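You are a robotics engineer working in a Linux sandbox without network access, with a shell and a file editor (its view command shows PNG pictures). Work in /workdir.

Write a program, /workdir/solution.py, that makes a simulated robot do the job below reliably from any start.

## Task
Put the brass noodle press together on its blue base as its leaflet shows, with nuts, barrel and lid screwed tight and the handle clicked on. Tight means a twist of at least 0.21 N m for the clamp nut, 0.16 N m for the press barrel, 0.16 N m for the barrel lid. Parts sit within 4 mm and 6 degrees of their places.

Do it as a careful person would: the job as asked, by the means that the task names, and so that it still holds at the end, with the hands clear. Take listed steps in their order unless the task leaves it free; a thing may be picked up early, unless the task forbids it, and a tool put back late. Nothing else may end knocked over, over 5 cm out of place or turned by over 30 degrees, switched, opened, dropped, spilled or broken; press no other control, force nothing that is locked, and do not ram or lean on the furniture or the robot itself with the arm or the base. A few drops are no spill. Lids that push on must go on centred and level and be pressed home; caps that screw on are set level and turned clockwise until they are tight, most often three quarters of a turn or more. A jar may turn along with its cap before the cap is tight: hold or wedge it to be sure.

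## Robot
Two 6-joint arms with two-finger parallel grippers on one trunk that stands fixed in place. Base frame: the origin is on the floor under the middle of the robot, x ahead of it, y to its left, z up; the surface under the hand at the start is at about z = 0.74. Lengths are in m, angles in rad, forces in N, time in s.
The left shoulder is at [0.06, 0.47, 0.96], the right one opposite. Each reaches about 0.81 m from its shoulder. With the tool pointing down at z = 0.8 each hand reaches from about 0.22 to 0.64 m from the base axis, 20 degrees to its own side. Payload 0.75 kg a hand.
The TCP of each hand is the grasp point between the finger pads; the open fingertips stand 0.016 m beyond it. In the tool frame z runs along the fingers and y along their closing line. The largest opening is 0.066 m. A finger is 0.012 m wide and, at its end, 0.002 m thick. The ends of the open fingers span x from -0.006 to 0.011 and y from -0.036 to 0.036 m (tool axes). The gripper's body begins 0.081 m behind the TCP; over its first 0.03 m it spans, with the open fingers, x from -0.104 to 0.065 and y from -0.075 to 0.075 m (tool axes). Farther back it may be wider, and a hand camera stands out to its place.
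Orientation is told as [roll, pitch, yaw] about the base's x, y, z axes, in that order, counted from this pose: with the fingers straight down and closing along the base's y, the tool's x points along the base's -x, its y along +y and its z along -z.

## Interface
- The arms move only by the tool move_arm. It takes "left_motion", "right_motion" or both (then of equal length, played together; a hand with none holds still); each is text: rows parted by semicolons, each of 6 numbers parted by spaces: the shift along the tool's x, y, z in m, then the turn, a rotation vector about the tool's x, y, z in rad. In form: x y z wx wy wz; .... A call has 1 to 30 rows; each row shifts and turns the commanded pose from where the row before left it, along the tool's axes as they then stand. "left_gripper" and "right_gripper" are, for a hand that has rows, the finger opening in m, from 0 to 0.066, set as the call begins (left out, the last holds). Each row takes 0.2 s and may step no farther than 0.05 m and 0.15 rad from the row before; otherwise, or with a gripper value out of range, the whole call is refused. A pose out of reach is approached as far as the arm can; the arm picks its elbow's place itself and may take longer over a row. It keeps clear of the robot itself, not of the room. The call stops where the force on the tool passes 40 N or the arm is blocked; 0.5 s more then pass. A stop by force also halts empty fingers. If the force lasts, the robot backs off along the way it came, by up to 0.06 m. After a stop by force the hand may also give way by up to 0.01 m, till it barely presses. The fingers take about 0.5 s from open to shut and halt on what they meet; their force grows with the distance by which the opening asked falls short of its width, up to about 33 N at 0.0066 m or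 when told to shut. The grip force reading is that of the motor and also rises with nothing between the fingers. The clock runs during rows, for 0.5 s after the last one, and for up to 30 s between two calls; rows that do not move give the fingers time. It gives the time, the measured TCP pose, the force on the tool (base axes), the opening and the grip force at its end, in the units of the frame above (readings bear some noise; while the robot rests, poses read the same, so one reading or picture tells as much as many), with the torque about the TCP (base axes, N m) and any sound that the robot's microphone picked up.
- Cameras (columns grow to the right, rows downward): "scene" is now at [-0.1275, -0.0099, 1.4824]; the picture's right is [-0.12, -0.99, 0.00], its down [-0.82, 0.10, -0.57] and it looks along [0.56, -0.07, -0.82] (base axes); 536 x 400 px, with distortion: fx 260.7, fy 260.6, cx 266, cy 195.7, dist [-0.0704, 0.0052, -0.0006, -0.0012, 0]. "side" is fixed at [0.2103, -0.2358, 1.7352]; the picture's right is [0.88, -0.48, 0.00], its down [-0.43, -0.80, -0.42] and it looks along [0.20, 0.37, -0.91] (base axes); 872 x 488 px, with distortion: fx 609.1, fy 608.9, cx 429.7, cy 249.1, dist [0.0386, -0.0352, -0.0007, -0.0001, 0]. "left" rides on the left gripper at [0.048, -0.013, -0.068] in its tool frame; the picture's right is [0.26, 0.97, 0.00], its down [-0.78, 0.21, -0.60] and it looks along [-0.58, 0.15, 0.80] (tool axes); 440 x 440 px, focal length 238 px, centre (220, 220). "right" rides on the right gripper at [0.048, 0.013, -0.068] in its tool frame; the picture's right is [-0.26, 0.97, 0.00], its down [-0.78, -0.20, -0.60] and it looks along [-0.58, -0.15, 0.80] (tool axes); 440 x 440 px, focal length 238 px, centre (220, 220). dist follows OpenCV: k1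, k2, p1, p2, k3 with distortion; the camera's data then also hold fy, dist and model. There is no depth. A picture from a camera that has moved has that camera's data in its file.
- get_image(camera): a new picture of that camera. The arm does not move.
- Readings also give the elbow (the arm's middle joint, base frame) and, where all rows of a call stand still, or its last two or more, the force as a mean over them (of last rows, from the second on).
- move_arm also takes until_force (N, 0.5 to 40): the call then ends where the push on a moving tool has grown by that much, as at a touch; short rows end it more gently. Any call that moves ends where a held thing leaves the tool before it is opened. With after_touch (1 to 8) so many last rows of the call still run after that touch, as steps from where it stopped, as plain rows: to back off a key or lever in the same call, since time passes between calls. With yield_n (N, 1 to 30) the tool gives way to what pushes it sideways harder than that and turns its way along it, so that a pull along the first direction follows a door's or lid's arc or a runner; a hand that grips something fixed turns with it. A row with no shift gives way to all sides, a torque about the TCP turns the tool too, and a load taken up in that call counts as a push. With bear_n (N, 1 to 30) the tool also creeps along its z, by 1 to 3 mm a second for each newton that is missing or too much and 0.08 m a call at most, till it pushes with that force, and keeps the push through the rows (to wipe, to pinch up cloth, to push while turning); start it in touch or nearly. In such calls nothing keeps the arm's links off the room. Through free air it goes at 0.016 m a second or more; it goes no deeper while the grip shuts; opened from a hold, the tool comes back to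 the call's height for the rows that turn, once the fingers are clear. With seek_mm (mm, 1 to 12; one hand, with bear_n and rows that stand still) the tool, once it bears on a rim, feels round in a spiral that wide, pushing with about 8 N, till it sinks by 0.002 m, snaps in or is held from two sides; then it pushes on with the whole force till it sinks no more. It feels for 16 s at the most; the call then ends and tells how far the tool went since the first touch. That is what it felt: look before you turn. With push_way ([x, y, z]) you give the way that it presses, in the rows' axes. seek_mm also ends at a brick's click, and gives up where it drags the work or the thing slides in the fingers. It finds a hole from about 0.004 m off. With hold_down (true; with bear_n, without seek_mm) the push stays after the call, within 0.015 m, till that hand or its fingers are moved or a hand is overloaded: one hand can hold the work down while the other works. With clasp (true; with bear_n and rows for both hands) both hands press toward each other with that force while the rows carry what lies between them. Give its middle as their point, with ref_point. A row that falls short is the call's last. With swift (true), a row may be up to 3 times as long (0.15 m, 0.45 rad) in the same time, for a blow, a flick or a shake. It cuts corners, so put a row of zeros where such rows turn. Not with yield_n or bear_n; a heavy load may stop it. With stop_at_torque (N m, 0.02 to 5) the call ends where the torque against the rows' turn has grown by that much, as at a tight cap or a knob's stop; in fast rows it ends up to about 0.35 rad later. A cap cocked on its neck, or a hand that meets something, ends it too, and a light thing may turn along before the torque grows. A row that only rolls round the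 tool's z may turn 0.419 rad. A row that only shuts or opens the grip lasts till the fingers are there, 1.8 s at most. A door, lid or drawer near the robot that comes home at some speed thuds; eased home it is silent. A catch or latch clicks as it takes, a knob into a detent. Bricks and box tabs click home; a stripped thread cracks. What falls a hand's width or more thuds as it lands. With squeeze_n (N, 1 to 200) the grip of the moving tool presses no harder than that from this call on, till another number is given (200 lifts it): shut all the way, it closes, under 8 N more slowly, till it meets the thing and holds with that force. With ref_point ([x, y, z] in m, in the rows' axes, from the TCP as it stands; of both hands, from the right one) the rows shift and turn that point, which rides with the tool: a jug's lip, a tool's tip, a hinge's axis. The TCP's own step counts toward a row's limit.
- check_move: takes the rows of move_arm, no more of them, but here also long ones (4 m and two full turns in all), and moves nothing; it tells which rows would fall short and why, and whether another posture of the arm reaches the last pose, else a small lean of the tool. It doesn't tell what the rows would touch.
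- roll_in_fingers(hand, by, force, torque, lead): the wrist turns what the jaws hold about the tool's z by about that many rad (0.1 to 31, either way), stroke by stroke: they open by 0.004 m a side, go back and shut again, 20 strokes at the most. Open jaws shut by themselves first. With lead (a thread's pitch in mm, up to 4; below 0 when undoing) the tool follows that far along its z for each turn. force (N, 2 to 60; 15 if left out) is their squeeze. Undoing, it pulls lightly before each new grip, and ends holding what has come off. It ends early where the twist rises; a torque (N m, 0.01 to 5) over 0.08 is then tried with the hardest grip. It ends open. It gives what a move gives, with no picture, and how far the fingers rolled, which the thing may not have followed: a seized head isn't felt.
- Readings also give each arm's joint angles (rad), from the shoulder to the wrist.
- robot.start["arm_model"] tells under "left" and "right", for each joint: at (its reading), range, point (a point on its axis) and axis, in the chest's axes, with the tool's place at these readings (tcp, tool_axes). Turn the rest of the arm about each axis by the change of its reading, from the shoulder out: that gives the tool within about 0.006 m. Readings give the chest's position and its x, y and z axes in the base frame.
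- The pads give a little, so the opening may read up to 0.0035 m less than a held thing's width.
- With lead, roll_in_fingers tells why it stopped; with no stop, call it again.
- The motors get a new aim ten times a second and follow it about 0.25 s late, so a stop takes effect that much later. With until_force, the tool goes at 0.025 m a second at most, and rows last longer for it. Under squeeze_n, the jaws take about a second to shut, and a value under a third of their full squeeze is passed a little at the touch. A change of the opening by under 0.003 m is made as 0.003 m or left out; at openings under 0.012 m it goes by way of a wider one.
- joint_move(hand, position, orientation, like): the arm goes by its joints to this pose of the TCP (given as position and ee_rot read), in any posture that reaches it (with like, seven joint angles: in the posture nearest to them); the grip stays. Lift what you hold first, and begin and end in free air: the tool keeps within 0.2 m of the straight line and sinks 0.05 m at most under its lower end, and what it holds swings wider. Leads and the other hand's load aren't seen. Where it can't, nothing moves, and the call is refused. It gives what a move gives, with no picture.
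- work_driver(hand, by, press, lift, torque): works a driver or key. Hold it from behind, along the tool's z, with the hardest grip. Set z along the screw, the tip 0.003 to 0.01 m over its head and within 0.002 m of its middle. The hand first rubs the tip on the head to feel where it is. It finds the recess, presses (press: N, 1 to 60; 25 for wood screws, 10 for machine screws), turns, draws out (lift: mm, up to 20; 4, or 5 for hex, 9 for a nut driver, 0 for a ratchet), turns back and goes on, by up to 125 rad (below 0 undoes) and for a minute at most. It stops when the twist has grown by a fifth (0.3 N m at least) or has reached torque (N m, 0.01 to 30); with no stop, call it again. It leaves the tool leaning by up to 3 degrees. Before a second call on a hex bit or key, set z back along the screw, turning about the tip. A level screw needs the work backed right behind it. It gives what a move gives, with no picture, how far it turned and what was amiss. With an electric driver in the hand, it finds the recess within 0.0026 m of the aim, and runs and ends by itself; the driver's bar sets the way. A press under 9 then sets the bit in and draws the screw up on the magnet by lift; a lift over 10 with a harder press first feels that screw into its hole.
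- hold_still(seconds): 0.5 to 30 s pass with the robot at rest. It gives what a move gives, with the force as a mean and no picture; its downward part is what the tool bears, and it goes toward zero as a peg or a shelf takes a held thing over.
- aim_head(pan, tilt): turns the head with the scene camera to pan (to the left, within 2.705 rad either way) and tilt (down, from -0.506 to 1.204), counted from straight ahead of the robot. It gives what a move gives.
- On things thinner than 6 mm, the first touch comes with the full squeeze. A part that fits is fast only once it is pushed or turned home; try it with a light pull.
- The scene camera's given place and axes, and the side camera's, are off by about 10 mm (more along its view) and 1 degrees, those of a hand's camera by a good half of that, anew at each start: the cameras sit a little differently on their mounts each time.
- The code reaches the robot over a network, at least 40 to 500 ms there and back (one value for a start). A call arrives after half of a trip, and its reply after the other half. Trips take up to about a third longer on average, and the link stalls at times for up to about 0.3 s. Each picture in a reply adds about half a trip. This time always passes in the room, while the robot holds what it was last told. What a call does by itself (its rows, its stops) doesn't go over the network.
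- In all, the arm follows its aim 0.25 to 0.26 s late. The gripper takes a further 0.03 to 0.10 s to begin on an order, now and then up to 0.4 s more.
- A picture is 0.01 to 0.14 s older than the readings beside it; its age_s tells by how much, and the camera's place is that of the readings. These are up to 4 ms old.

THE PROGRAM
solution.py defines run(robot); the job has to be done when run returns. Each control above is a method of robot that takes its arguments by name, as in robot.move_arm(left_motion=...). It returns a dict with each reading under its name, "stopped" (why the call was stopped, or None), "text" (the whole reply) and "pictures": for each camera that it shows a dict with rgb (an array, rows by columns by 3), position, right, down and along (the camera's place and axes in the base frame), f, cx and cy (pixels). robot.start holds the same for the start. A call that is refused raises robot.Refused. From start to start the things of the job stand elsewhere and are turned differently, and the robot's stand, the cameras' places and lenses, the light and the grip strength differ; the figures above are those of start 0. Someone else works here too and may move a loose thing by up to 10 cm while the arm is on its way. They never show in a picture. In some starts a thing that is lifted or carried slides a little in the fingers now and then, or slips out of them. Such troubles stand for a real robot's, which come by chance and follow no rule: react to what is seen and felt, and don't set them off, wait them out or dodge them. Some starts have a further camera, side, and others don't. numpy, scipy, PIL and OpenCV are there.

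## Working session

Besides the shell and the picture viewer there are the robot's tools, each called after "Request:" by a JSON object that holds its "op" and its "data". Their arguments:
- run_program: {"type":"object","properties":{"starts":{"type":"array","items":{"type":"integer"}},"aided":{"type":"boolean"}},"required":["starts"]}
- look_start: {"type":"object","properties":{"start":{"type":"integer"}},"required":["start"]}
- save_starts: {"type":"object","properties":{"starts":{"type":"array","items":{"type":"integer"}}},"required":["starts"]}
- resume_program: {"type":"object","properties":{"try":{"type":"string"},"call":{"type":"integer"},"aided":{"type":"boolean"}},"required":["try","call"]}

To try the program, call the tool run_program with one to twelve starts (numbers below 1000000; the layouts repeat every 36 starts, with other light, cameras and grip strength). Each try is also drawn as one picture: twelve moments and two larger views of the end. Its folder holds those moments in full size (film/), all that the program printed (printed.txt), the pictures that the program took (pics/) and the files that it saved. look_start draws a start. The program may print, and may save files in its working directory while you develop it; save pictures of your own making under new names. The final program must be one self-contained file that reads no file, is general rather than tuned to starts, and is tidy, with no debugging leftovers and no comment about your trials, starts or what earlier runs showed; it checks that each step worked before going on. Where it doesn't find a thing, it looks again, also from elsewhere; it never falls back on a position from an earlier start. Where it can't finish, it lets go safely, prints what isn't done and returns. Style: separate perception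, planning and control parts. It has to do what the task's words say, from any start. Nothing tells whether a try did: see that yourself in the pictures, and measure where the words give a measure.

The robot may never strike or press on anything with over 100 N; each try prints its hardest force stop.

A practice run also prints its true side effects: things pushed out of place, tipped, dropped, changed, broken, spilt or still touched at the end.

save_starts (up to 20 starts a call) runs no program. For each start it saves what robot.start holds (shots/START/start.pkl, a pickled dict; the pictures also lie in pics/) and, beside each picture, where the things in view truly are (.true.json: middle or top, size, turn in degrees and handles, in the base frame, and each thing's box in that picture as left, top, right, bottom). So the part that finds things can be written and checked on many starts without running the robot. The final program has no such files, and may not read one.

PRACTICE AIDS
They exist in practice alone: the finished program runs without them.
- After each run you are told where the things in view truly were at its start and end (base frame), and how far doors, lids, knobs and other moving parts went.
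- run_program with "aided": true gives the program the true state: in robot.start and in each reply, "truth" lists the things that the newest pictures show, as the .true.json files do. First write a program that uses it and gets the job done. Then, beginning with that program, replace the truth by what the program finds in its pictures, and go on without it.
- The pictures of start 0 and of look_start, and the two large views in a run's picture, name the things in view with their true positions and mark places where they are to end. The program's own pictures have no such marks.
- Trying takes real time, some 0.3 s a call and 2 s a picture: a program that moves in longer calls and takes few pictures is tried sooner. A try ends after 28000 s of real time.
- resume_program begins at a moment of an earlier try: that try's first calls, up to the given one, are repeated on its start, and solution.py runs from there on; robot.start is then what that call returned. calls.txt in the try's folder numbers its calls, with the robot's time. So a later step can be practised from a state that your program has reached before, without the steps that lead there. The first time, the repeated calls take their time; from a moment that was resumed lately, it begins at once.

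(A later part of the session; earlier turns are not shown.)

Request:
{"op": "run_program", "data": {"starts": [148,150,160,164,165,169,171,172,173,174,175,176]}}

```text
start 148: the program ran to its end; ended at 309 s after 118 calls; force stops 0; side effects: none; picture: runs/027_start148/film.png
truly, at the start (base frame, m): press base middle [0.419, 0.006, 0.794], turned -83.0 degrees; enamel dish middle [0.531, 0.249, 0.755], turned -25.0 degrees; press bridge middle [0.351, 0.239, 0.748], turned 71.0 degrees; pierced die middle [0.42, -0.179, 0.748], turned -7.0 degrees; plunger middle [0.341, -0.296, 0.803], turned -87.0 degrees; clamp nut middle [0.594, 0.092, 0.747], turned -148.0 degrees; clamp nut middle [0.333, -0.154, 0.747], turned -167.0 degrees; press barrel middle [0.612, -0.237, 0.767], turned -151.0 degrees; barrel lid middle [0.574, -0.12, 0.749], turned 62.0 degrees; cross handle middle [0.32, -0.221, 0.754], turned -176.0 degrees; pot stand middle [0.485, -0.43, 0.811], turned -90.0 degrees; flame spreader middle [0.325, -0.365, 0.754], turned -90.0 degrees; filler cap middle [0.325, -0.45, 0.748], turned 90.0 degrees; press leaflet middle [0.755, 0.09, 0.873], turned -97.0 degrees
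truly, at the end (base frame, m): press base middle [0.419, 0.006, 0.794], turned -83.0 degrees; enamel dish middle [0.42, 0.006, 0.772], turned -73.0 degrees; press bridge middle [0.351, 0.239, 0.748], turned 71.0 degrees; pierced die middle [0.42, -0.179, 0.748], turned -7.0 degrees; plunger middle [0.341, -0.296, 0.803], turned -87.0 degrees; clamp nut middle [0.594, 0.092, 0.747], turned -148.0 degrees; clamp nut middle [0.333, -0.154, 0.747], turned -167.0 degrees; press barrel middle [0.612, -0.237, 0.767], turned -151.0 degrees; barrel lid middle [0.574, -0.12, 0.749], turned 62.0 degrees; cross handle middle [0.32, -0.221, 0.754], turned -176.0 degrees; pot stand middle [0.485, -0.43, 0.811], turned -90.0 degrees; filler cap middle [0.325, -0.45, 0.748], turned 90.0 degrees; wick knob middle [0.325, -0.525, 0.749], turned 90.0 degrees; flame spreader middle [0.325, -0.365, 0.754], turned -90.0 degrees
Once more, since the dish slipped out of the fingers.
Once more, since no hand can bring the dish to its seat.
Once more, since no hand can bring the dish to its seat.
Once more, since no hand can bring the dish to its seat.
Once more, since no hand can bring the dish to its seat.
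Once more, since no hand can bring the dish to its seat.
Once more, since no hand can bring the dish to its seat.
Once more, since no hand can bring the dish to its seat.
Once more, since no hand can bring the dish to its seat.
Once more, since no hand can bring the dish to its seat.
Once more, since no hand can bring the dish to its seat.
Given up, since no hand can bring the dish to its seat. Not done: dish, bridge, nut 1, nut 2, die, barrel, plunger, lid, handle.

start 150: the program ran to its end; ended at 1628 s after 663 calls; force stops 0; side effects: none; picture: runs/027_start150/film.png
truly, at the start (base frame, m): press base middle [0.469, 0.074, 0.794], turned -90.0 degrees; enamel dish middle [0.511, 0.294, 0.755], turned -3.0 degrees; press bridge middle [0.324, 0.297, 0.748], turned -82.0 degrees; pierced die middle [0.302, -0.181, 0.748], turned -109.0 degrees; plunger middle [0.618, -0.109, 0.803], turned 30.0 degrees; clamp nut middle [0.339, 0.097, 0.747], turned -45.0 degrees; clamp nut middle [0.418, -0.11, 0.747], turned -20.0 degrees; press barrel middle [0.524, -0.124, 0.767], turned -36.0 degrees; barrel lid middle [0.446, -0.224, 0.749], turned 173.0 degrees; cross handle middle [0.343, -0.01, 0.754], turned -92.0 degrees; pot stand middle [0.485, -0.38, 0.811], turned -90.0 degrees; flame spreader middle [0.325, -0.315, 0.754], turned -90.0 degrees; filler cap middle [0.325, -0.4, 0.748], turned 90.0 degrees; wick knob middle [0.325, -0.475, 0.749], turned 90.0 degrees
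truly, at the end (base frame, m): press base middle [0.469, 0.073, 0.794], turned -90.0 degrees; enamel dish middle [0.469, 0.073, 0.772], turned -24.0 degrees; press bridge middle [0.468, 0.074, 0.833], turned 90.0 degrees; pierced die middle [0.468, 0.074, 0.843], turned 96.0 degrees; plunger middle [0.469, 0.074, 0.914], turned 25.0 degrees; clamp nut middle [0.469, 0.151, 0.842], turned 108.0 degrees; clamp nut middle [0.469, -0.005, 0.842], turned 65.0 degrees; press barrel middle [0.468, 0.074, 0.884], turned -143.0 degrees; barrel lid middle [0.468, 0.074, 0.93], turned -21.0 degrees; cross handle middle [0.469, 0.074, 0.979], turned -90.0 degrees; pot stand middle [0.485, -0.38, 0.811], turned -90.0 degrees; filler cap middle [0.325, -0.4, 0.748], turned 90.0 degrees; wick knob middle [0.325, -0.475, 0.749], turned 90.0 degrees; flame spreader middle [0.325, -0.315, 0.754], turned -90.0 degrees
The press is put together.

start 160: the program ran to its end; ended at 1546 s after 635 calls; force stops 0; side effects: none; picture: runs/027_start160/film.png
truly, at the start (base frame, m): press base middle [0.429, -0.028, 0.794], turned -89.0 degrees; enamel dish middle [0.44, 0.196, 0.755], turned 177.0 degrees; press bridge middle [0.256, 0.218, 0.748], turned 80.0 degrees; pierced die middle [0.389, -0.309, 0.748], turned 113.0 degrees; plunger middle [0.454, -0.233, 0.803], turned 97.0 degrees; clamp nut middle [0.316, 0.009, 0.747], turned -30.0 degrees; clamp nut middle [0.226, -0.252, 0.747], turned -72.0 degrees; press barrel middle [0.306, -0.076, 0.767], turned 88.0 degrees; barrel lid middle [0.561, -0.235, 0.749], turned 109.0 degrees; cross handle middle [0.295, -0.227, 0.754], turned -107.0 degrees; press leaflet middle [0.631, 0.044, 0.873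], turned -93.0 degrees; pot stand middle [0.435, -0.48, 0.811], turned -90.0 degrees; flame spreader middle [0.275, -0.415, 0.754], turned -90.0 degrees; filler cap middle [0.275, -0.5, 0.748], turned 90.0 degrees
truly, at the end (base frame, m): press base middle [0.429, -0.028, 0.794], turned -89.0 degrees; enamel dish middle [0.427, -0.028, 0.772], turned -114.0 degrees; press bridge middle [0.428, -0.027, 0.833], turned 90.0 degrees; pierced die middle [0.428, -0.027, 0.843], turned 21.0 degrees; plunger middle [0.429, -0.027, 0.914], turned 78.0 degrees; clamp nut middle [0.427, 0.05, 0.842], turned -160.0 degrees; clamp nut middle [0.43, -0.106, 0.842], turned -65.0 degrees; press barrel middle [0.429, -0.027, 0.884], turned -20.0 degrees; barrel lid middle [0.429, -0.027, 0.93], turned 151.0 degrees; cross handle middle [0.429, -0.027, 0.979], turned 92.0 degrees; pot stand middle [0.435, -0.48, 0.811], turned -90.0 degrees; flame spreader middle [0.275, -0.415, 0.754], turned -90.0 degrees; filler cap middle [0.275, -0.5, 0.748], turned 90.0 degrees; wick knob middle [0.275, -0.575, 0.749], turned 90.0 degrees
Once more, since the die sits askew.
The press is put together.

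start 164: the program ran to its end; ended at 1206 s after 437 calls; force stops 0; side effects: none; picture: runs/027_start164/film.png
truly, at the start (base frame, m): press base middle [0.43, 0.032, 0.794], turned 74.0 degrees; enamel dish middle [0.496, 0.259, 0.755], turned 73.0 degrees; press bridge middle [0.292, 0.197, 0.748], turned -91.0 degrees; pierced die middle [0.307, -0.221, 0.748], turned -99.0 degrees; plunger middle [0.525, -0.224, 0.803], turned 23.0 degrees; clamp nut middle [0.217, 0.312, 0.747], turned 95.0 degrees; clamp nut middle [0.249, 0.039, 0.747], turned -169.0 degrees; press barrel middle [0.423, -0.161, 0.787], turned -83.0 degrees; barrel lid middle [0.428, -0.253, 0.749], turned -116.0 degrees; cross handle middle [0.26, -0.056, 0.754], turned 132.0 degrees; flame spreader middle [0.275, -0.365, 0.754], turned -90.0 degrees; pot stand middle [0.435, -0.43, 0.811], turned -90.0 degrees; filler cap middle [0.275, -0.45, 0.748], turned 90.0 degrees; press leaflet middle [0.71, 0.093, 0.873], turned -97.0 degrees
truly, at the end (base frame, m): press base middle [0.43, 0.033, 0.794], turned 74.0 degrees; enamel dish middle [0.428, 0.033, 0.772], turned 46.0 degrees; press bridge middle [0.429, 0.034, 0.833], turned 74.0 degrees; pierced die middle [0.409, -0.008, 0.843], turned 141.0 degrees; plunger middle [0.525, -0.224, 0.803], turned 23.0 degrees; clamp nut middle [0.408, -0.042, 0.842], turned -116.0 degrees; clamp nut middle [0.451, 0.108, 0.842], turned -15.0 degrees; press barrel middle [0.423, -0.161, 0.787], turned -83.0 degrees; barrel lid middle [0.428, -0.253, 0.749], turned -116.0 degrees; cross handle middle [0.26, -0.056, 0.754], turned 132.0 degrees; pot stand middle [0.435, -0.43, 0.811], turned -90.0 degrees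; filler cap middle [0.275, -0.45, 0.748], turned 90.0 degrees; flame spreader middle [0.275, -0.365, 0.754], turned -90.0 degrees; wick knob middle [0.275, -0.525, 0.749], turned 90.0 degrees
Once more, since the hand was stopped in turning the nut 2.
Once more, since the die slipped out of the fingers.
Once more, since the die sits askew.
Once more, since the fingers came down on something at the die.
Once more, since the die is not where it was.
Once more, since the die is not where it was.
Once more, since the die is not between the fingers.
Once more, since the die is not where it was.
Once more, since the die is not where it was.
Once more, since the die is not between the fingers.
Once more, since the fingers came down on something at the die.
Once more, since the die is not where it was.
Given up, since the die is not where it was. Not done: die, barrel, plunger, lid, handle.

start 165: the program ran to its end; ended at 1333 s after 580 calls; force stops 0; side effects: none; picture: runs/027_start165/film.png
truly, at the start (base frame, m): press base middle [0.41, 0.125, 0.794], turned -90.0 degrees; enamel dish middle [0.455, 0.335, 0.755], turned 9.0 degrees; press bridge middle [0.272, 0.326, 0.748], turned -96.0 degrees; pierced die middle [0.283, -0.163, 0.748], turned -90.0 degrees; plunger middle [0.526, 0.061, 0.803], turned -60.0 degrees; clamp nut middle [0.28, 0.072, 0.747], turned -1.0 degrees; clamp nut middle [0.52, -0.189, 0.747], turned 99.0 degrees; press barrel middle [0.395, -0.067, 0.767], turned -178.0 degrees; barrel lid middle [0.537, -0.123, 0.749], turned -8.0 degrees; cross handle middle [0.287, -0.041, 0.754], turned -83.0 degrees; pot stand middle [0.435, -0.33, 0.811], turned -90.0 degrees; flame spreader middle [0.275,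 -0.265, 0.754], turned -90.0 degrees; filler cap middle [0.275, -0.35, 0.748], turned 90.0 degrees; press leaflet middle [0.708, 0.165, 0.873], turned -88.0 degrees
truly, at the end (base frame, m): press base middle [0.409, 0.125, 0.794], turned -90.0 degrees; enamel dish middle [0.409, 0.126, 0.772], turned 2.0 degrees; press bridge middle [0.408, 0.125, 0.833], turned -90.0 degrees; pierced die middle [0.409, 0.125, 0.843], turned 70.0 degrees; plunger middle [0.408, 0.125, 0.914], turned -60.0 degrees; clamp nut middle [0.409, 0.047, 0.842], turned 149.0 degrees; clamp nut middle [0.409, 0.203, 0.842], turned -79.0 degrees; press barrel middle [0.408, 0.125, 0.884], turned -37.0 degrees; barrel lid middle [0.408, 0.125, 0.93], turned 114.0 degrees; cross handle middle [0.408, 0.125, 0.979], turned -90.0 degrees; pot stand middle [0.435, -0.33, 0.811], turned -90.0 degrees; wick knob middle [0.275, -0.425, 0.749], turned 90.0 degrees; filler cap middle [0.275, -0.35, 0.748], turned 90.0 degrees; stove tank middle [0.41, -0.575, 0.798], turned -90.0 degrees; flame spreader middle [0.275, -0.265, 0.754], turned -90.0 degrees
Once more, since the nut 1 is not on its seat.
Once more, since the die slipped out of the fingers.
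Once more, since the barrel slipped out of the fingers.
Once more, since the lid slipped out of the fingers.
The press is put together.

start 169: the program ran to its end; ended at 1349 s after 553 calls; force stops 0; side effects: none; picture: runs/027_start169/film.png
truly, at the start (base frame, m): press base middle [0.389, 0.115, 0.794], turned -94.0 degrees; enamel dish middle [0.467, 0.357, 0.755], turned -153.0 degrees; press bridge middle [0.25, 0.229, 0.748], turned 74.0 degrees; pierced die middle [0.248, 0.036, 0.748], turned 163.0 degrees; plunger middle [0.293, -0.04, 0.803], turned -82.0 degrees; clamp nut middle [0.521, 0.216, 0.747], turned 166.0 degrees; clamp nut middle [0.336, -0.187, 0.747], turned -92.0 degrees; press barrel middle [0.475, -0.145, 0.767], turned 75.0 degrees; barrel lid middle [0.526, 0.076, 0.749], turned 12.0 degrees; cross handle middle [0.377, -0.089, 0.754], turned -120.0 degrees; pot stand middle [0.435, -0.33, 0.811], turned -90.0 degrees; flame spreader middle [0.275, -0.265, 0.754], turned -90.0 degrees; press leaflet middle [0.685, 0.149, 0.873], turned -92.0 degrees; filler cap middle [0.275, -0.35, 0.748], turned 90.0 degrees; wick knob middle [0.275, -0.425, 0.749], turned 90.0 degrees
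truly, at the end (base frame, m): press base middle [0.389, 0.115, 0.794], turned -94.0 degrees; enamel dish middle [0.388, 0.115, 0.772], turned 178.0 degrees; press bridge middle [0.389, 0.114, 0.833], turned -93.0 degrees; pierced die middle [0.389, 0.114, 0.843], turned 88.0 degrees; plunger middle [0.389, 0.114, 0.914], turned -152.0 degrees; clamp nut middle [0.383, 0.037, 0.842], turned -54.0 degrees; clamp nut middle [0.394, 0.193, 0.842], turned 176.0 degrees; press barrel middle [0.389, 0.114, 0.884], turned 166.0 degrees; barrel lid middle [0.389, 0.114, 0.93], turned 138.0 degrees; cross handle middle [0.389, 0.114, 0.979], turned -93.0 degrees; pot stand middle [0.435, -0.33, 0.811], turned -90.0 degrees; wick knob middle [0.275, -0.425, 0.749], turned 90.0 degrees; filler cap middle [0.275, -0.35, 0.748], turned 90.0 degrees; stove tank middle [0.41, -0.575, 0.798], turned -90.0 degrees; flame spreader middle [0.275, -0.265, 0.754], turned -90.0 degrees
Once more, since the handle slipped out of the fingers.
The press is put together.

start 171: the program ran to its end; ended at 1257 s after 559 calls; force stops 0; side effects: none; picture: runs/027_start171/film.png
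truly, at the start (base frame, m): press base middle [0.365, -0.045, 0.794], turned -80.0 degrees; enamel dish middle [0.512, 0.177, 0.755], turned 107.0 degrees; press bridge middle [0.295, 0.194, 0.748], turned -59.0 degrees; pierced die middle [0.357, -0.228, 0.748], turned -113.0 degrees; plunger middle [0.544, -0.288, 0.803], turned -180.0 degrees; clamp nut middle [0.428, -0.346, 0.747], turned 78.0 degrees; clamp nut middle [0.404, 0.214, 0.747], turned 15.0 degrees; press barrel middle [0.512, -0.066, 0.767], turned -96.0 degrees; barrel lid middle [0.46, -0.233, 0.749], turned 58.0 degrees; cross handle middle [0.234, -0.281, 0.754], turned 63.0 degrees; pot stand middle [0.435, -0.48, 0.811], turned -90.0 degrees; flame spreader middle [0.275, -0.415, 0.754], turned -90.0 degrees; press leaflet middle [0.713, -0.012, 0.873], turned -87.0 degrees
truly, at the end (base frame, m): press base middle [0.365, -0.045, 0.794], turned -80.0 degrees; enamel dish middle [0.364, -0.044, 0.772], turned 64.0 degrees; press bridge middle [0.364, -0.044, 0.833], turned 100.0 degrees; pierced die middle [0.364, -0.044, 0.843], turned -34.0 degrees; plunger middle [0.363, -0.044, 0.914], turned -147.0 degrees; clamp nut middle [0.378, -0.122, 0.842], turned 154.0 degrees; clamp nut middle [0.351, 0.032, 0.842], turned 143.0 degrees; press barrel middle [0.364, -0.044, 0.884], turned 17.0 degrees; barrel lid middle [0.364, -0.044, 0.93], turned -111.0 degrees; cross handle middle [0.363, -0.044, 0.979], turned -81.0 degrees; pot stand middle [0.435, -0.48, 0.811], turned -90.0 degrees; flame spreader middle [0.275, -0.415, 0.754], turned -90.0 degrees; filler cap middle [0.275, -0.5, 0.748], turned 90.0 degrees; wick knob middle [0.275, -0.575, 0.749], turned 90.0 degrees
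Once more, since the dish is not where it was.
Once more, since the nut 2 is not on its seat.
Once more, since the barrel slipped out of the fingers.
The press is put together.

start 172: the program ran to its end; ended at 1316 s after 568 calls; force stops 0; side effects: none; picture: runs/027_start172/film.png
truly, at the start (base frame, m): press base middle [0.369, 0.047, 0.794], turned -99.0 degrees; enamel dish middle [0.452, 0.274, 0.755], turned 15.0 degrees; press bridge middle [0.285, 0.259, 0.748], turned -136.0 degrees; pierced die middle [0.508, -0.056, 0.748], turned 63.0 degrees; plunger middle [0.512, 0.11, 0.803], turned -43.0 degrees; clamp nut middle [0.242, 0.023, 0.747], turned -42.0 degrees; clamp nut middle [0.238, -0.064, 0.747], turned 0.0 degrees; press barrel middle [0.343, -0.264, 0.767], turned -119.0 degrees; barrel lid middle [0.516, -0.153, 0.749], turned 135.0 degrees; cross handle middle [0.344, -0.15, 0.754], turned 24.0 degrees; flame spreader middle [0.275, -0.365, 0.754], turned -90.0 degrees; press leaflet middle [0.69, 0.126, 0.873], turned -80.0 degrees; pot stand middle [0.435, -0.43, 0.811], turned -90.0 degrees; filler cap middle [0.275, -0.45, 0.748], turned 90.0 degrees
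truly, at the end (base frame, m): press base middle [0.369, 0.048, 0.794], turned -99.0 degrees; enamel dish middle [0.368, 0.047, 0.772], turned -9.0 degrees; press bridge middle [0.369, 0.047, 0.833], turned -99.0 degrees; pierced die middle [0.369, 0.047, 0.843], turned 104.0 degrees; plunger middle [0.369, 0.048, 0.914], turned -53.0 degrees; clamp nut middle [0.381, 0.125, 0.842], turned -155.0 degrees; clamp nut middle [0.357, -0.03, 0.842], turned 51.0 degrees; press barrel middle [0.369, 0.047, 0.884], turned 19.0 degrees; barrel lid middle [0.369, 0.047, 0.93], turned -113.0 degrees; cross handle middle [0.369, 0.048, 0.979], turned -99.0 degrees; pot stand middle [0.435, -0.43, 0.811], turned -90.0 degrees; filler cap middle [0.275, -0.45, 0.748], turned 90.0 degrees; flame spreader middle [0.275, -0.365, 0.754], turned -90.0 degrees; wick knob middle [0.275, -0.525, 0.749], turned 90.0 degrees
Once more, since the bridge is not where it was.
Once more, since the bridge slipped out of the fingers.
Once more, since the bridge slipped out of the fingers.
The press is put together.

start 173: the program ran to its end; ended at 1160 s after 506 calls; force stops 0; side effects: none; picture: runs/027_start173/film.png
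truly, at the start (base frame, m): press base middle [0.427, 0.116, 0.794], turned -88.0 degrees; enamel dish middle [0.46, 0.349, 0.755], turned -170.0 degrees; press bridge middle [0.282, 0.176, 0.748], turned -110.0 degrees; pierced die middle [0.243, -0.125, 0.748], turned 12.0 degrees; plunger middle [0.542, 0.074, 0.803], turned -98.0 degrees; clamp nut middle [0.324, 0.039, 0.747], turned -70.0 degrees; clamp nut middle [0.392, -0.084, 0.747], turned 91.0 degrees; press barrel middle [0.514, -0.074, 0.767], turned -125.0 degrees; barrel lid middle [0.346, -0.148, 0.749], turned -83.0 degrees; cross handle middle [0.24, -0.017, 0.754], turned 60.0 degrees; pot stand middle [0.435, -0.33, 0.811], turned -90.0 degrees; flame spreader middle [0.275, -0.265, 0.754], turned -90.0 degrees; press leaflet middle [0.688, 0.172, 0.873], turned -88.0 degrees; filler cap middle [0.275, -0.35, 0.748], turned 90.0 degrees
truly, at the end (base frame, m): press base middle [0.426, 0.116, 0.794], turned -88.0 degrees; enamel dish middle [0.425, 0.115, 0.772], turned 133.0 degrees; press bridge middle [0.425, 0.116, 0.833], turned -88.0 degrees; pierced die middle [0.425, 0.116, 0.843], turned 74.0 degrees; plunger middle [0.425, 0.116, 0.914], turned -9.0 degrees; clamp nut middle [0.423, 0.194, 0.842], turned 174.0 degrees; clamp nut middle [0.429, 0.038, 0.842], turned 177.0 degrees; press barrel middle [0.425, 0.116, 0.884], turned -144.0 degrees; barrel lid middle [0.425, 0.116, 0.93], turned 36.0 degrees; cross handle middle [0.425, 0.116, 0.979], turned 92.0 degrees; pot stand middle [0.435, -0.33, 0.811], turned -90.0 degrees; wick knob middle [0.275, -0.425, 0.749], turned 90.0 degrees; filler cap middle [0.275, -0.35, 0.748], turned 90.0 degrees; stove tank middle [0.41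, -0.575, 0.798], turned -90.0 degrees; flame spreader middle [0.275, -0.265, 0.754], turned -90.0 degrees
Once more, since the dish is not where it was.
The press is put together.

start 174: the program ran to its end; ended at 1362 s after 555 calls; force stops 0; side effects: none; picture: runs/027_start174/film.png
truly, at the start (base frame, m): press base middle [0.4, 0.034, 0.794], turned -91.0 degrees; enamel dish middle [0.367, 0.24, 0.755], turned 131.0 degrees; press bridge middle [0.227, 0.201, 0.748], turned -84.0 degrees; pierced die middle [0.356, -0.166, 0.748], turned -110.0 degrees; plunger middle [0.54, -0.027, 0.803], turned -141.0 degrees; clamp nut middle [0.289, -0.008, 0.747], turned 175.0 degrees; clamp nut middle [0.289, -0.095, 0.747], turned 19.0 degrees; press barrel middle [0.484, -0.262, 0.767], turned -121.0 degrees; barrel lid middle [0.456, -0.15, 0.749], turned -150.0 degrees; cross handle middle [0.285, -0.233, 0.754], turned 94.0 degrees; pot stand middle [0.435, -0.43, 0.811], turned -90.0 degrees; flame spreader middle [0.275, -0.365, 0.754], turned -90.0 degrees; filler cap middle [0.275, -0.45, 0.748], turned 90.0 degrees; press leaflet middle [0.708, 0.126, 0.873], turned -98.0 degrees
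truly, at the end (base frame, m): press base middle [0.4, 0.034, 0.794], turned -90.0 degrees; enamel dish middle [0.399, 0.034, 0.772], turned 116.0 degrees; press bridge middle [0.4, 0.034, 0.833], turned 90.0 degrees; pierced die middle [0.4, 0.034, 0.843], turned -179.0 degrees; plunger middle [0.401, 0.034, 0.914], turned -132.0 degrees; clamp nut middle [0.4, 0.112, 0.842], turned 47.0 degrees; clamp nut middle [0.399, -0.044, 0.842], turned 155.0 degrees; press barrel middle [0.4, 0.034, 0.884], turned -166.0 degrees; barrel lid middle [0.4, 0.034, 0.93], turned -157.0 degrees; cross handle middle [0.401, 0.034, 0.979], turned -90.0 degrees; pot stand middle [0.435, -0.43, 0.811], turned -90.0 degrees; filler cap middle [0.275, -0.45, 0.748], turned 90.0 degrees; flame spreader middle [0.275, -0.365, 0.754], turned -90.0 degrees; wick knob middle [0.275, -0.525, 0.749], turned 90.0 degrees
Once more, since the lid is not to be felt on its seat.
The press is put together.

start 175: the program ran to its end; ended at 1330 s after 563 calls; force stops 0; side effects: none; picture: runs/027_start175/film.png
truly, at the start (base frame, m): press base middle [0.374, 0.034, 0.794], turned -85.0 degrees; enamel dish middle [0.472, 0.277, 0.755], turned 18.0 degrees; press bridge middle [0.31, 0.253, 0.748], turned 102.0 degrees; pierced die middle [0.256, -0.049, 0.748], turned 103.0 degrees; plunger middle [0.494, -0.044, 0.803], turned 106.0 degrees; clamp nut middle [0.493, 0.164, 0.747], turned -162.0 degrees; clamp nut middle [0.54, 0.109, 0.747], turned 156.0 degrees; press barrel middle [0.431, -0.215, 0.767], turned 76.0 degrees; barrel lid middle [0.265, -0.268, 0.749], turned -114.0 degrees; cross handle middle [0.308, -0.182, 0.754], turned -18.0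 degrees; pot stand middle [0.435, -0.43, 0.811], turned -90.0 degrees; flame spreader middle [0.275, -0.365, 0.754], turned -90.0 degrees; press leaflet middle [0.697, 0.021, 0.873], turned -94.0 degrees
truly, at the end (base frame, m): press base middle [0.374, 0.034, 0.794], turned -85.0 degrees; enamel dish middle [0.373, 0.033, 0.772], turned -3.0 degrees; press bridge middle [0.374, 0.035, 0.833], turned 95.0 degrees; pierced die middle [0.374, 0.035, 0.843], turned 88.0 degrees; plunger middle [0.374, 0.035, 0.914], turned 125.0 degrees; clamp nut middle [0.38, -0.043, 0.842], turned -162.0 degrees; clamp nut middle [0.367, 0.112, 0.842], turned 121.0 degrees; press barrel middle [0.374, 0.035, 0.884], turned 8.0 degrees; barrel lid middle [0.374, 0.035, 0.93], turned 180.0 degrees; cross handle middle [0.374, 0.035, 0.979], turned -84.0 degrees; pot stand middle [0.435, -0.43, 0.811], turned -90.0 degrees; filler cap middle [0.275, -0.45, 0.748], turned 90.0 degrees; flame spreader middle [0.275, -0.365, 0.754], turned -90.0 degrees; wick knob middle [0.275, -0.525, 0.749], turned 90.0 degrees
The press is put together.

start 176: the program ran to its end; ended at 1454 s after 665 calls; force stops 0; side effects: none; picture: runs/027_start176/film.png
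truly, at the start (base frame, m): press base middle [0.477, -0.065, 0.794], turned 161.0 degrees; enamel dish middle [0.562, 0.114, 0.755], turned 120.0 degrees; press bridge middle [0.329, 0.149, 0.748], turned -67.0 degrees; pierced die middle [0.301, -0.044, 0.748], turned -168.0 degrees; plunger middle [0.531, -0.381, 0.803], turned 179.0 degrees; clamp nut middle [0.364, -0.281, 0.747], turned 53.0 degrees; clamp nut middle [0.356, -0.359, 0.747], turned -128.0 degrees; press barrel middle [0.548, -0.226, 0.767], turned 95.0 degrees; barrel lid middle [0.463, -0.342, 0.749], turned 94.0 degrees; cross handle middle [0.337, -0.193, 0.754], turned 5.0 degrees; pot stand middle [0.485, -0.53, 0.811], turned -90.0 degrees; flame spreader middle [0.325, -0.465, 0.754], turned -90.0 degrees; filler cap middle [0.325, -0.55, 0.748], turned 90.0 degrees; wick knob middle [0.325, -0.625, 0.749], turned 90.0 degrees
truly, at the end (base frame, m): press base middle [0.477, -0.066, 0.794], turned 161.0 degrees; enamel dish middle [0.476, -0.066, 0.772], turned 139.0 degrees; press bridge middle [0.475, -0.066, 0.833], turned 161.0 degrees; pierced die middle [0.475, -0.067, 0.843], turned -158.0 degrees; plunger middle [0.475, -0.066, 0.914], turned 175.0 degrees; clamp nut middle [0.403, -0.041, 0.842], turned -138.0 degrees; clamp nut middle [0.55, -0.091, 0.842], turned -179.0 degrees; press barrel middle [0.475, -0.066, 0.884], turned 43.0 degrees; barrel lid middle [0.475, -0.066, 0.93], turned -125.0 degrees; cross handle middle [0.475, -0.066, 0.979], turned 162.0 degrees; pot stand middle [0.485, -0.53, 0.811], turned -90.0 degrees; flame spreader middle [0.325, -0.465, 0.754], turned -90.0 degrees; filler cap middle [0.325, -0.55, 0.748], turned 90.0 degrees; wick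 knob middle [0.325, -0.625, 0.749], turned 90.0 degrees
Once more, since the dish is not where it was.
Once more, since the die slipped out of the fingers.
The press is put together.
```

```bash
cd /workdir && cp solution.py final_027.py && ls runs/027_start148 runs/027_start148/pics | head -80; cat runs/027_start148/calls.txt | cut -c1-150 | tail -70
```

```text
runs/027_start148:
calls.txt
film
film.png
pics
printed.txt
solution.py

runs/027_start148/pics:
000_left.json
000_left.png
000_right.json
000_right.png
000_scene.json
000_scene.png
000_side.json
000_side.png
006_scene.json
006_scene.png
010_left.json
010_left.png
012_left.json
012_left.png
015_left.json
015_left.png
017_left.json
017_left.png
019_left.json
019_left.png
022_left.json
022_left.png
024_left.json
024_left.png
027_left.json
027_left.png
029_left.json
029_left.png
035_right.json
035_right.png
037_right.json
037_right.png
040_right.json
040_right.png
042_right.json
042_right.png
044_right.json
044_right.png
047_right.json
047_right.png
049_right.json
049_right.png
052_right.json
052_right.png
054_right.json
054_right.png
057_right.json
057_right.png
060_right.json
060_right.png
066_left.json
066_left.png
073_left.json
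073_left.png
076_left.json
076_left.png
082_left.json
082_left.png
084_left.json
084_left.png
088_left.json
088_left.png
090_left.json
090_left.png
094_left.json
094_left.png
096_left.json
096_left.png
100_left.json
100_left.png
102_left.json
49 129.5 s move_arm
50 131.7 s move_arm
51 131.8 s get_image
52 132.9 s move_arm
53 134.4 s move_arm
54 135.2 s move_arm
55 136.6 s move_arm
56 137.8 s move_arm
57 137.8 s get_image
58 145.3 s move_arm
59 145.4 s get_image
60 146.8 s move_arm
61 148.2 s move_arm
62 149.3 s move_arm
63 153.1 s move_arm
64 153.2 s get_image
65 156.8 s move_arm
66 156.9 s get_image
67 165.2 s move_arm
68 167.9 s move_arm
69 168.0 s get_image
70 171.2 s move_arm
71 171.2 s get_image
72 179.3 s move_arm
73 182.1 s move_arm
74 182.2 s get_image
75 185.5 s move_arm
76 185.6 s get_image
77 193.8 s move_arm
78 196.6 s move_arm
79 196.7 s get_image
80 200.0 s move_arm
81 200.0 s get_image
82 207.8 s move_arm
83 210.6 s move_arm
84 210.7 s get_image
85 213.9 s move_arm
86 214.0 s get_image
87 221.7 s move_arm
88 224.4 s move_arm
89 224.5 s get_image
90 227.7 s move_arm
91 227.7 s get_image
92 235.2 s move_arm
93 238.0 s move_arm
94 238.1 s get_image
95 241.2 s move_arm
96 241.2 s get_image
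97 248.6 s move_arm
98 251.4 s move_arm
99 251.5 s get_image
100 254.7 s move_arm
101 254.7 s get_image
102 262.1 s move_arm
103 264.9 s move_arm
104 264.9 s get_image
105 268.0 s move_arm
106 268.1 s get_image
107 275.3 s move_arm
108 278.1 s move_arm
109 278.2 s get_image
110 281.3 s move_arm
111 281.4 s get_image
112 288.5 s move_arm
113 291.3 s move_arm
114 291.4 s get_image
115 294.7 s move_arm
116 294.7 s get_image
117 302.2 s move_arm
118 308.6 s move_arm
```

View /workdir/runs/027_start148/film.png

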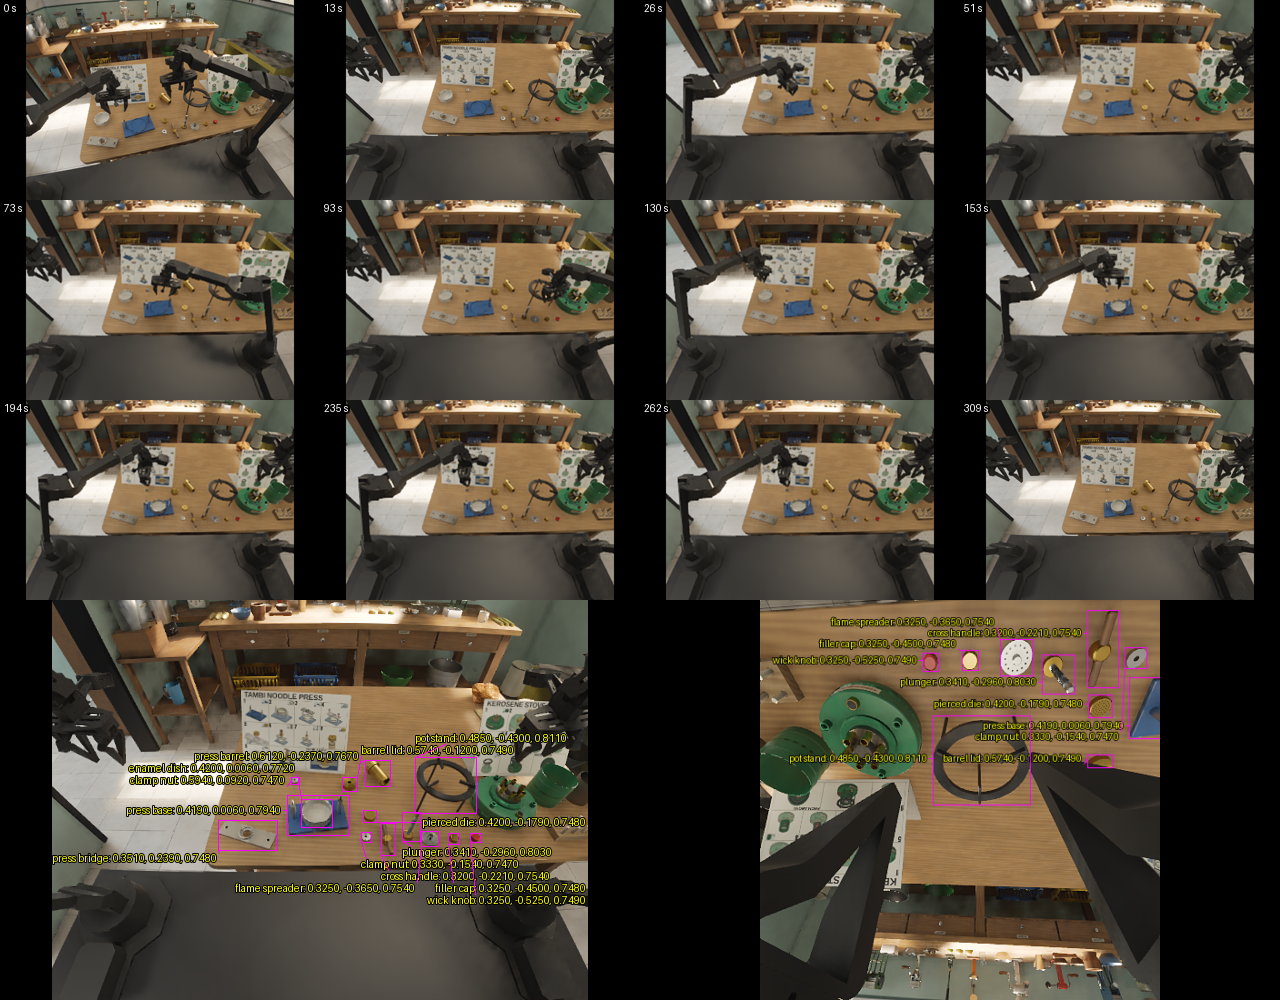

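View /workdir/runs/027_start164/film.png

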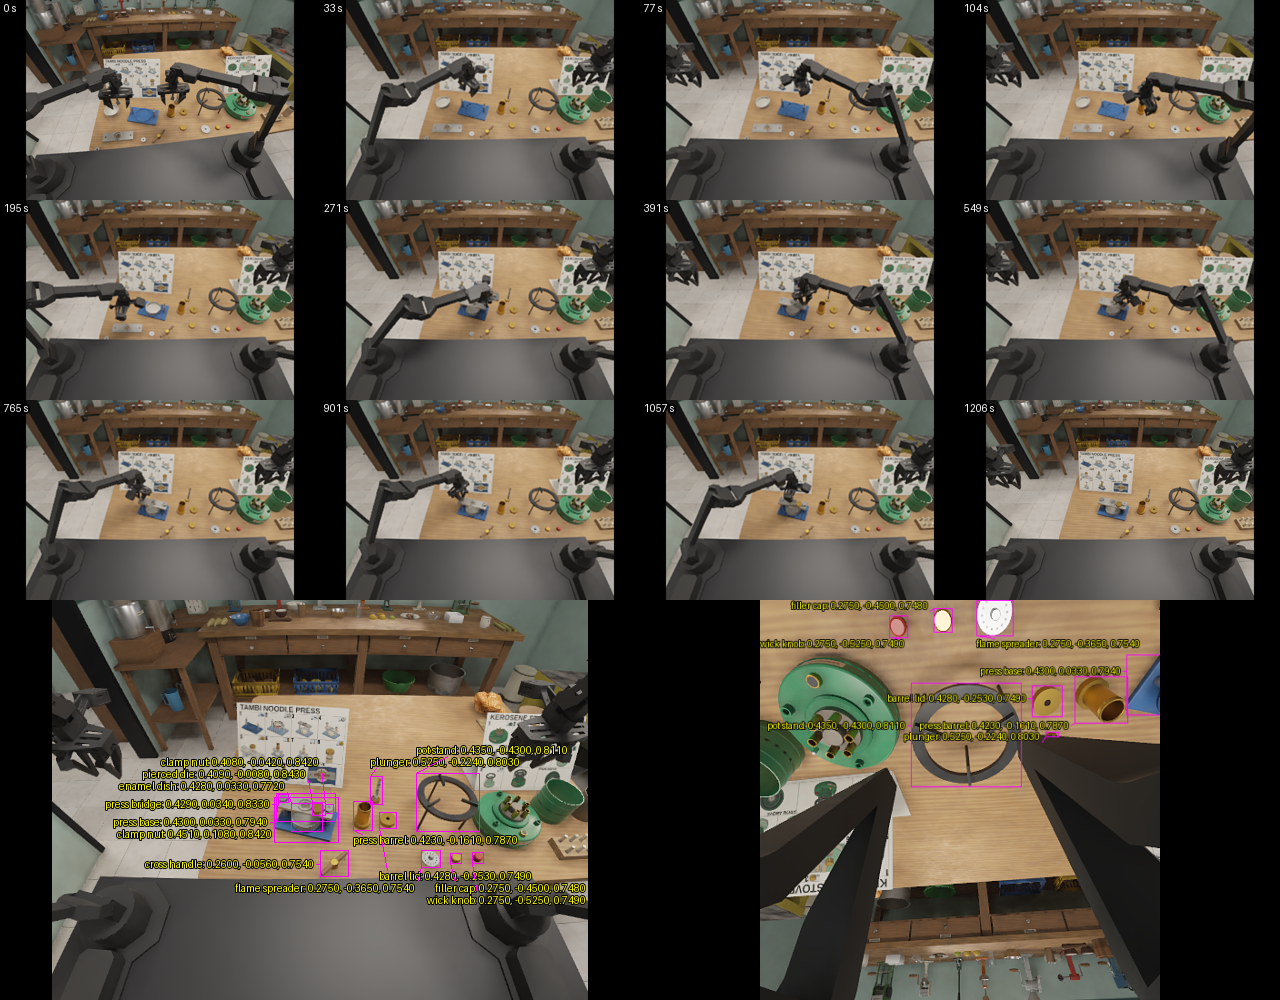

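```bash
cd /workdir && cat tools/mont.py; cat exp/full.py; cat exp/drop.py; ls runs/027_start164/pics/*.png | awk -F/ '{print $4}' | tr '\n' ' ' | sed 's/_right.png/r/g; s/_left.png/l/g'; echo; cat runs/027_start164/printed.txt | head -5
```

```text
import sys,cv2,numpy as np
def mont(files,out,cols,scale=1.0,label=True):
    ims=[cv2.imread(f) if isinstance(f,str) else f for f in files]
    h=max(i.shape[0] for i in ims); w=max(i.shape[1] for i in ims)
    rows=(len(ims)+cols-1)//cols
    M=np.zeros((rows*h,cols*w,3),np.uint8)
    for k,i in enumerate(ims):
        i=i.copy()
        if label and isinstance(files[k],str): cv2.putText(i,'/'.join(files[k].split('/')[-3:])[-40:],(2,12),0,0.4,(0,255,255),1)
        M[k//cols*h:k//cols*h+i.shape[0],k%cols*w:k%cols*w+i.shape[1]]=i
    if scale!=1: M=cv2.resize(M,None,fx=scale,fy=scale,interpolation=cv2.INTER_CUBIC if scale>1 else cv2.INTER_AREA)
    cv2.imwrite(out,M)
if __name__=='__main__':
    mont(sys.argv[4:],sys.argv[1],int(sys.argv[2]),float(sys.argv[3]))
REPLAY = ()
def trace(job, r):
    W = job.world; depth = [0]
    def brief(x):
        if isinstance(x, (Thing, Arm, HandModel)): return x.name
        if isinstance(x, Move): return 'move(%s %s c%.1f tilt%.0f%s)' % (x.start.thing.name, x.hand.name, x.cost, angle_between(x.start.stance(x.hand, x.grasp).tool[:3, 2], -UP) / DEG, '' if not x.goal else ' ->seat' if x.goal.seat else ' ->%s %s' % (x.goal.T[:2, 3].round(3), 'up' if is_upright(x.goal.T) else 'lying'))
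        if isinstance(x, float): return '%.4g' % x
        return ''
    def state(arm, part=None):
        h = arm.name; t = job.fitter.held_by(arm) or part; s = 'w%.1f F%s M%.2f' % (arm.opening / MM, np.round(r.last[h + '_contact_force']).astype(int), r.last[h + '_torque'][2])
        if t and t.known and W['base'].known:
            T = inverse(W['base'].pose()) @ t.pose(); s += ' %s%s lean%s' % (t.name, (T[:3, 3] / MM).round(1), (T[:2, 2] / DEG).round(1))
        return s
    def wrap_(obj, name):
        f = getattr(obj, name)
        def g(*a, **k):
            arm = next((x for x in a if isinstance(x, Arm)), None); part = next((x for x in a if isinstance(x, Thing)), None)
            log('%d t%.0f' % (r.n, r.last['time_s']), ' ' * depth[0] + name, *filter(None, map(brief, a)), state(arm, part) if arm and name in ('let_go',) else ''); depth[0] += 1; t0 = _time.process_time()
            try: out = f(*a, **k)
            except Trouble as e: log('%d' % r.n, ' ' * depth[0], 'TROUBLE in', name, e, state(arm, part) if arm else ''); raise
            except Exception: import traceback; log('CRASH', traceback.format_exc()); raise
            finally: depth[0] -= 1
            if name == '_turn': log('      turned %.0f' % (sum(norm(twist_between(p, q)[:3]) for p, q in itertools.pairwise(out[0])) / DEG), 'RESISTED' * bool(out[1]))
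            elif arm and name in ('insert', '_works_down', 'inspect', 'click_home', 'put_down'): log('      after', name, state(arm, part), *([out, a[-1]] if name == '_works_down' else []))
            elif name == 'check_seat': log('      seat', state(job.fitter.arms['left'], part).split('M')[-1], '%.2f' % part.match, 'turn %.1f' % (job.fitter.turn_of(part) / DEG))
            if name in ('survey', 'find_missing') and _time.process_time() - t0 > .5: log('      things', '; '.join('%s %s%s' % (t.name, t.shape.middle(t.pose()).round(3), '' if is_upright(t.pose()) else 'L') for t in W.known()), 'cpu %.0f' % (_time.process_time() - t0))
            return out
        setattr(obj, name, g)
    for n in ('survey', 'find_missing', 'fit', 'find_on_press', 'clear_hands', 'review_press'): wrap_(job, n)
    for n in ('pick', 'put_down', 'insert', '_pass_gate', '_works_down', 'adjust', '_turn', 'screw_home', '_back_off', 'check_seat', 'click_home', 'inspect', 'let_go', 'approach'): wrap_(job.fitter, n)
    sh = W.shift_hand
    def sh2(view, by): log('          SHIFT HAND', (by / MM).round(1)); sh(view, by)
    W.shift_hand = sh2
    follow = job.finder.follow
    def f2(view):
        c0 = view.camera.copy(); before = {t: t.local.copy() for t in job.finder.parts()}; follow(view); d = twist_between(c0, view.camera); s = ''
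        for t, L in before.items():
            e = twist_between(L, t.local)
            if t.seen > 40 or t.missed or t.held: s += ' %s%s%.2f' % (t.name[:2] + t.name[3:][-1:] * (t.kind == 'nut'), '!MISSED' if t.missed else '*' if t.held else ':', t.match) + ('(%.1fmm %.1fdeg)' % (norm(e[3:]) / MM, norm(e[:3]) / DEG) if norm(e[3:]) > 1.5 * MM or norm(e[:3]) > 2 * DEG else '')
        log('%d        look %s %.1fdeg %.1fmm%s' % (r.n, view.hand.name[0], norm(d[:3]) / DEG, norm(d[3:]) / MM, s))
        if OVERLAY: cv2.imwrite(OVERLAY + 'ov%04d.jpg' % r.n, overlay(W, view))
    job.finder.follow = f2
OVERLAY = './'
def run(robot):
    global LOG
    LOG = open('dev.txt', 'w'); r = DevRobot(robot, *REPLAY); job = Job(r); trace(job, r); job.run(); log('END', r.n, r.last['time_s'], 'cpu', _time.process_time())
def run(robot):
    global LOG
    LOG = open('dev.txt', 'w'); r = DevRobot(robot); job = Job(r); trace(job, r); job.survey(); job.find_missing()
    F, P, W = job.fitter, job.planner, job.world
    for name, h in (('nut 1', .07), ('nut 2', .09), ('die', .09), ('lid', .12), ('handle', .08), ('plunger', .08), ('bridge', .08), ('dish', .04)):
        part = W[name]
        try:
            here = Place(P, part, part.pose()); move = P.transfer(part, here, here)
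            if not move.hand: log('DROP', name, 'no grasp'); continue
            arm = F.pick(move); F.rise(arm, h); at = part.place; tilt = angle_between(arm.pose()[:3, 2], -UP) / DEG
            T = arm.pose(); lean = T @ pose(rot_y(np.random.default_rng(r.n).choice([-1, 1]) * 20 * DEG)); arm.move(lean)
            arm.send([arm.command] * 2, grip=arm.opening + 0.004); arm.send([arm.command] * 2, grip=OPEN)
            try: F.lose(part)
            except Trouble: pass
            F.rise(arm, 0.03); part.local = None; truth = {}
            for a in job.go_and_look(job.nearer_hand(at), at, (0, 1.1, -1.1)):
                rep = r.get_image(camera=a.name); v = W.view_from(a.model, rep['pictures'][a.name]); job.finder.follow(v)
                for t in rep.get('truth', []): truth[(t['name'], tuple(np.round(t['centre'], 2)))] = t
            c = [t for t in truth.values() if t['name'] == TRUE_NAMES.get(name, 'clamp nut')]
            t = min(c, key=lambda t: norm(np.array(t['centre'][:2]) - at[:2])) if c else None
            log('DROP', name, r.n, 'from', at.round(3), 'tool tilt %.0f' % tilt, t and {k: t[k] for k in ('centre', 'size', 'yaw', 'tilt')})
            if t: W.put(part, pose(p=np.r_[t['centre'][:2], TABLE]), on_table_spread(.01)); part.missed = True
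        except Trouble as e:
            log('DROP', name, 'trouble', e); job.clear_hands()
000l 000r 000_scene.png 000_side.png 006_scene.png 010l 013l 015l 018l 020l 023l 026l 028l 031l 037r 040r 042r 045r 047r 050r 052r 055r 058r 060r 063r 069l 074l 078l 083l 089l 093l 100l 103l 108l 119l 123l 131l 135l 138l 148l 154r 167r 177r 186r 197r 208r 217r 224r 233r 240r 247l 253l 256l 259l 270l 273l 285l 295l 304l 313l 324l 330l 338l 346l 355l 365l 370r 375r 384l 386l 388l 390l 392l 395l 397l 399l 408l 410l 412l 415l 417l 419l 422l 424l 426l 436l 438l 440l 443l 445l 447l 450l 453l 455l 464l 466l 468l 475l 477l 480l 483l 485l 487l 
Once more, since the hand was stopped in turning the nut 2.
Once more, since the die slipped out of the fingers.
Once more, since the die sits askew.
Once more, since the fingers came down on something at the die.
Once more, since the die is not where it was.
```

```bash
cd /workdir && p=runs/027_start164/pics; python3 tools/mont.py v/m.png 4 0.75 $p/{370_right,375_right,384_left,386_left,388_left,390_left,392_left,395_left,397_left,399_left,408_left,410_left}.png; sed -n 325,350p runs/027_start164/calls.txt | tr '\n' ';'
```

```text
325 931.6 s move_arm;326 933.2 s move_arm;327 933.7 s get_image;328 941.5 s move_arm;329 942.6 s move_arm;330 944.7 s move_arm;331 946.2 s move_arm;332 953.1 s move_arm;333 955.8 s move_arm;334 962.3 s move_arm;335 962.7 s get_image;336 966.4 s move_arm;337 966.8 s get_image;338 971.0 s move_arm;339 971.5 s get_image;340 975.7 s move_arm;341 976.0 s get_image;342 981.1 s move_arm;343 981.5 s get_image;344 986.4 s move_arm;345 988.0 s move_arm;346 988.4 s get_image;347 992.3 s move_arm;348 992.7 s get_image;349 998.8 s move_arm;350 999.2 s get_image;
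```

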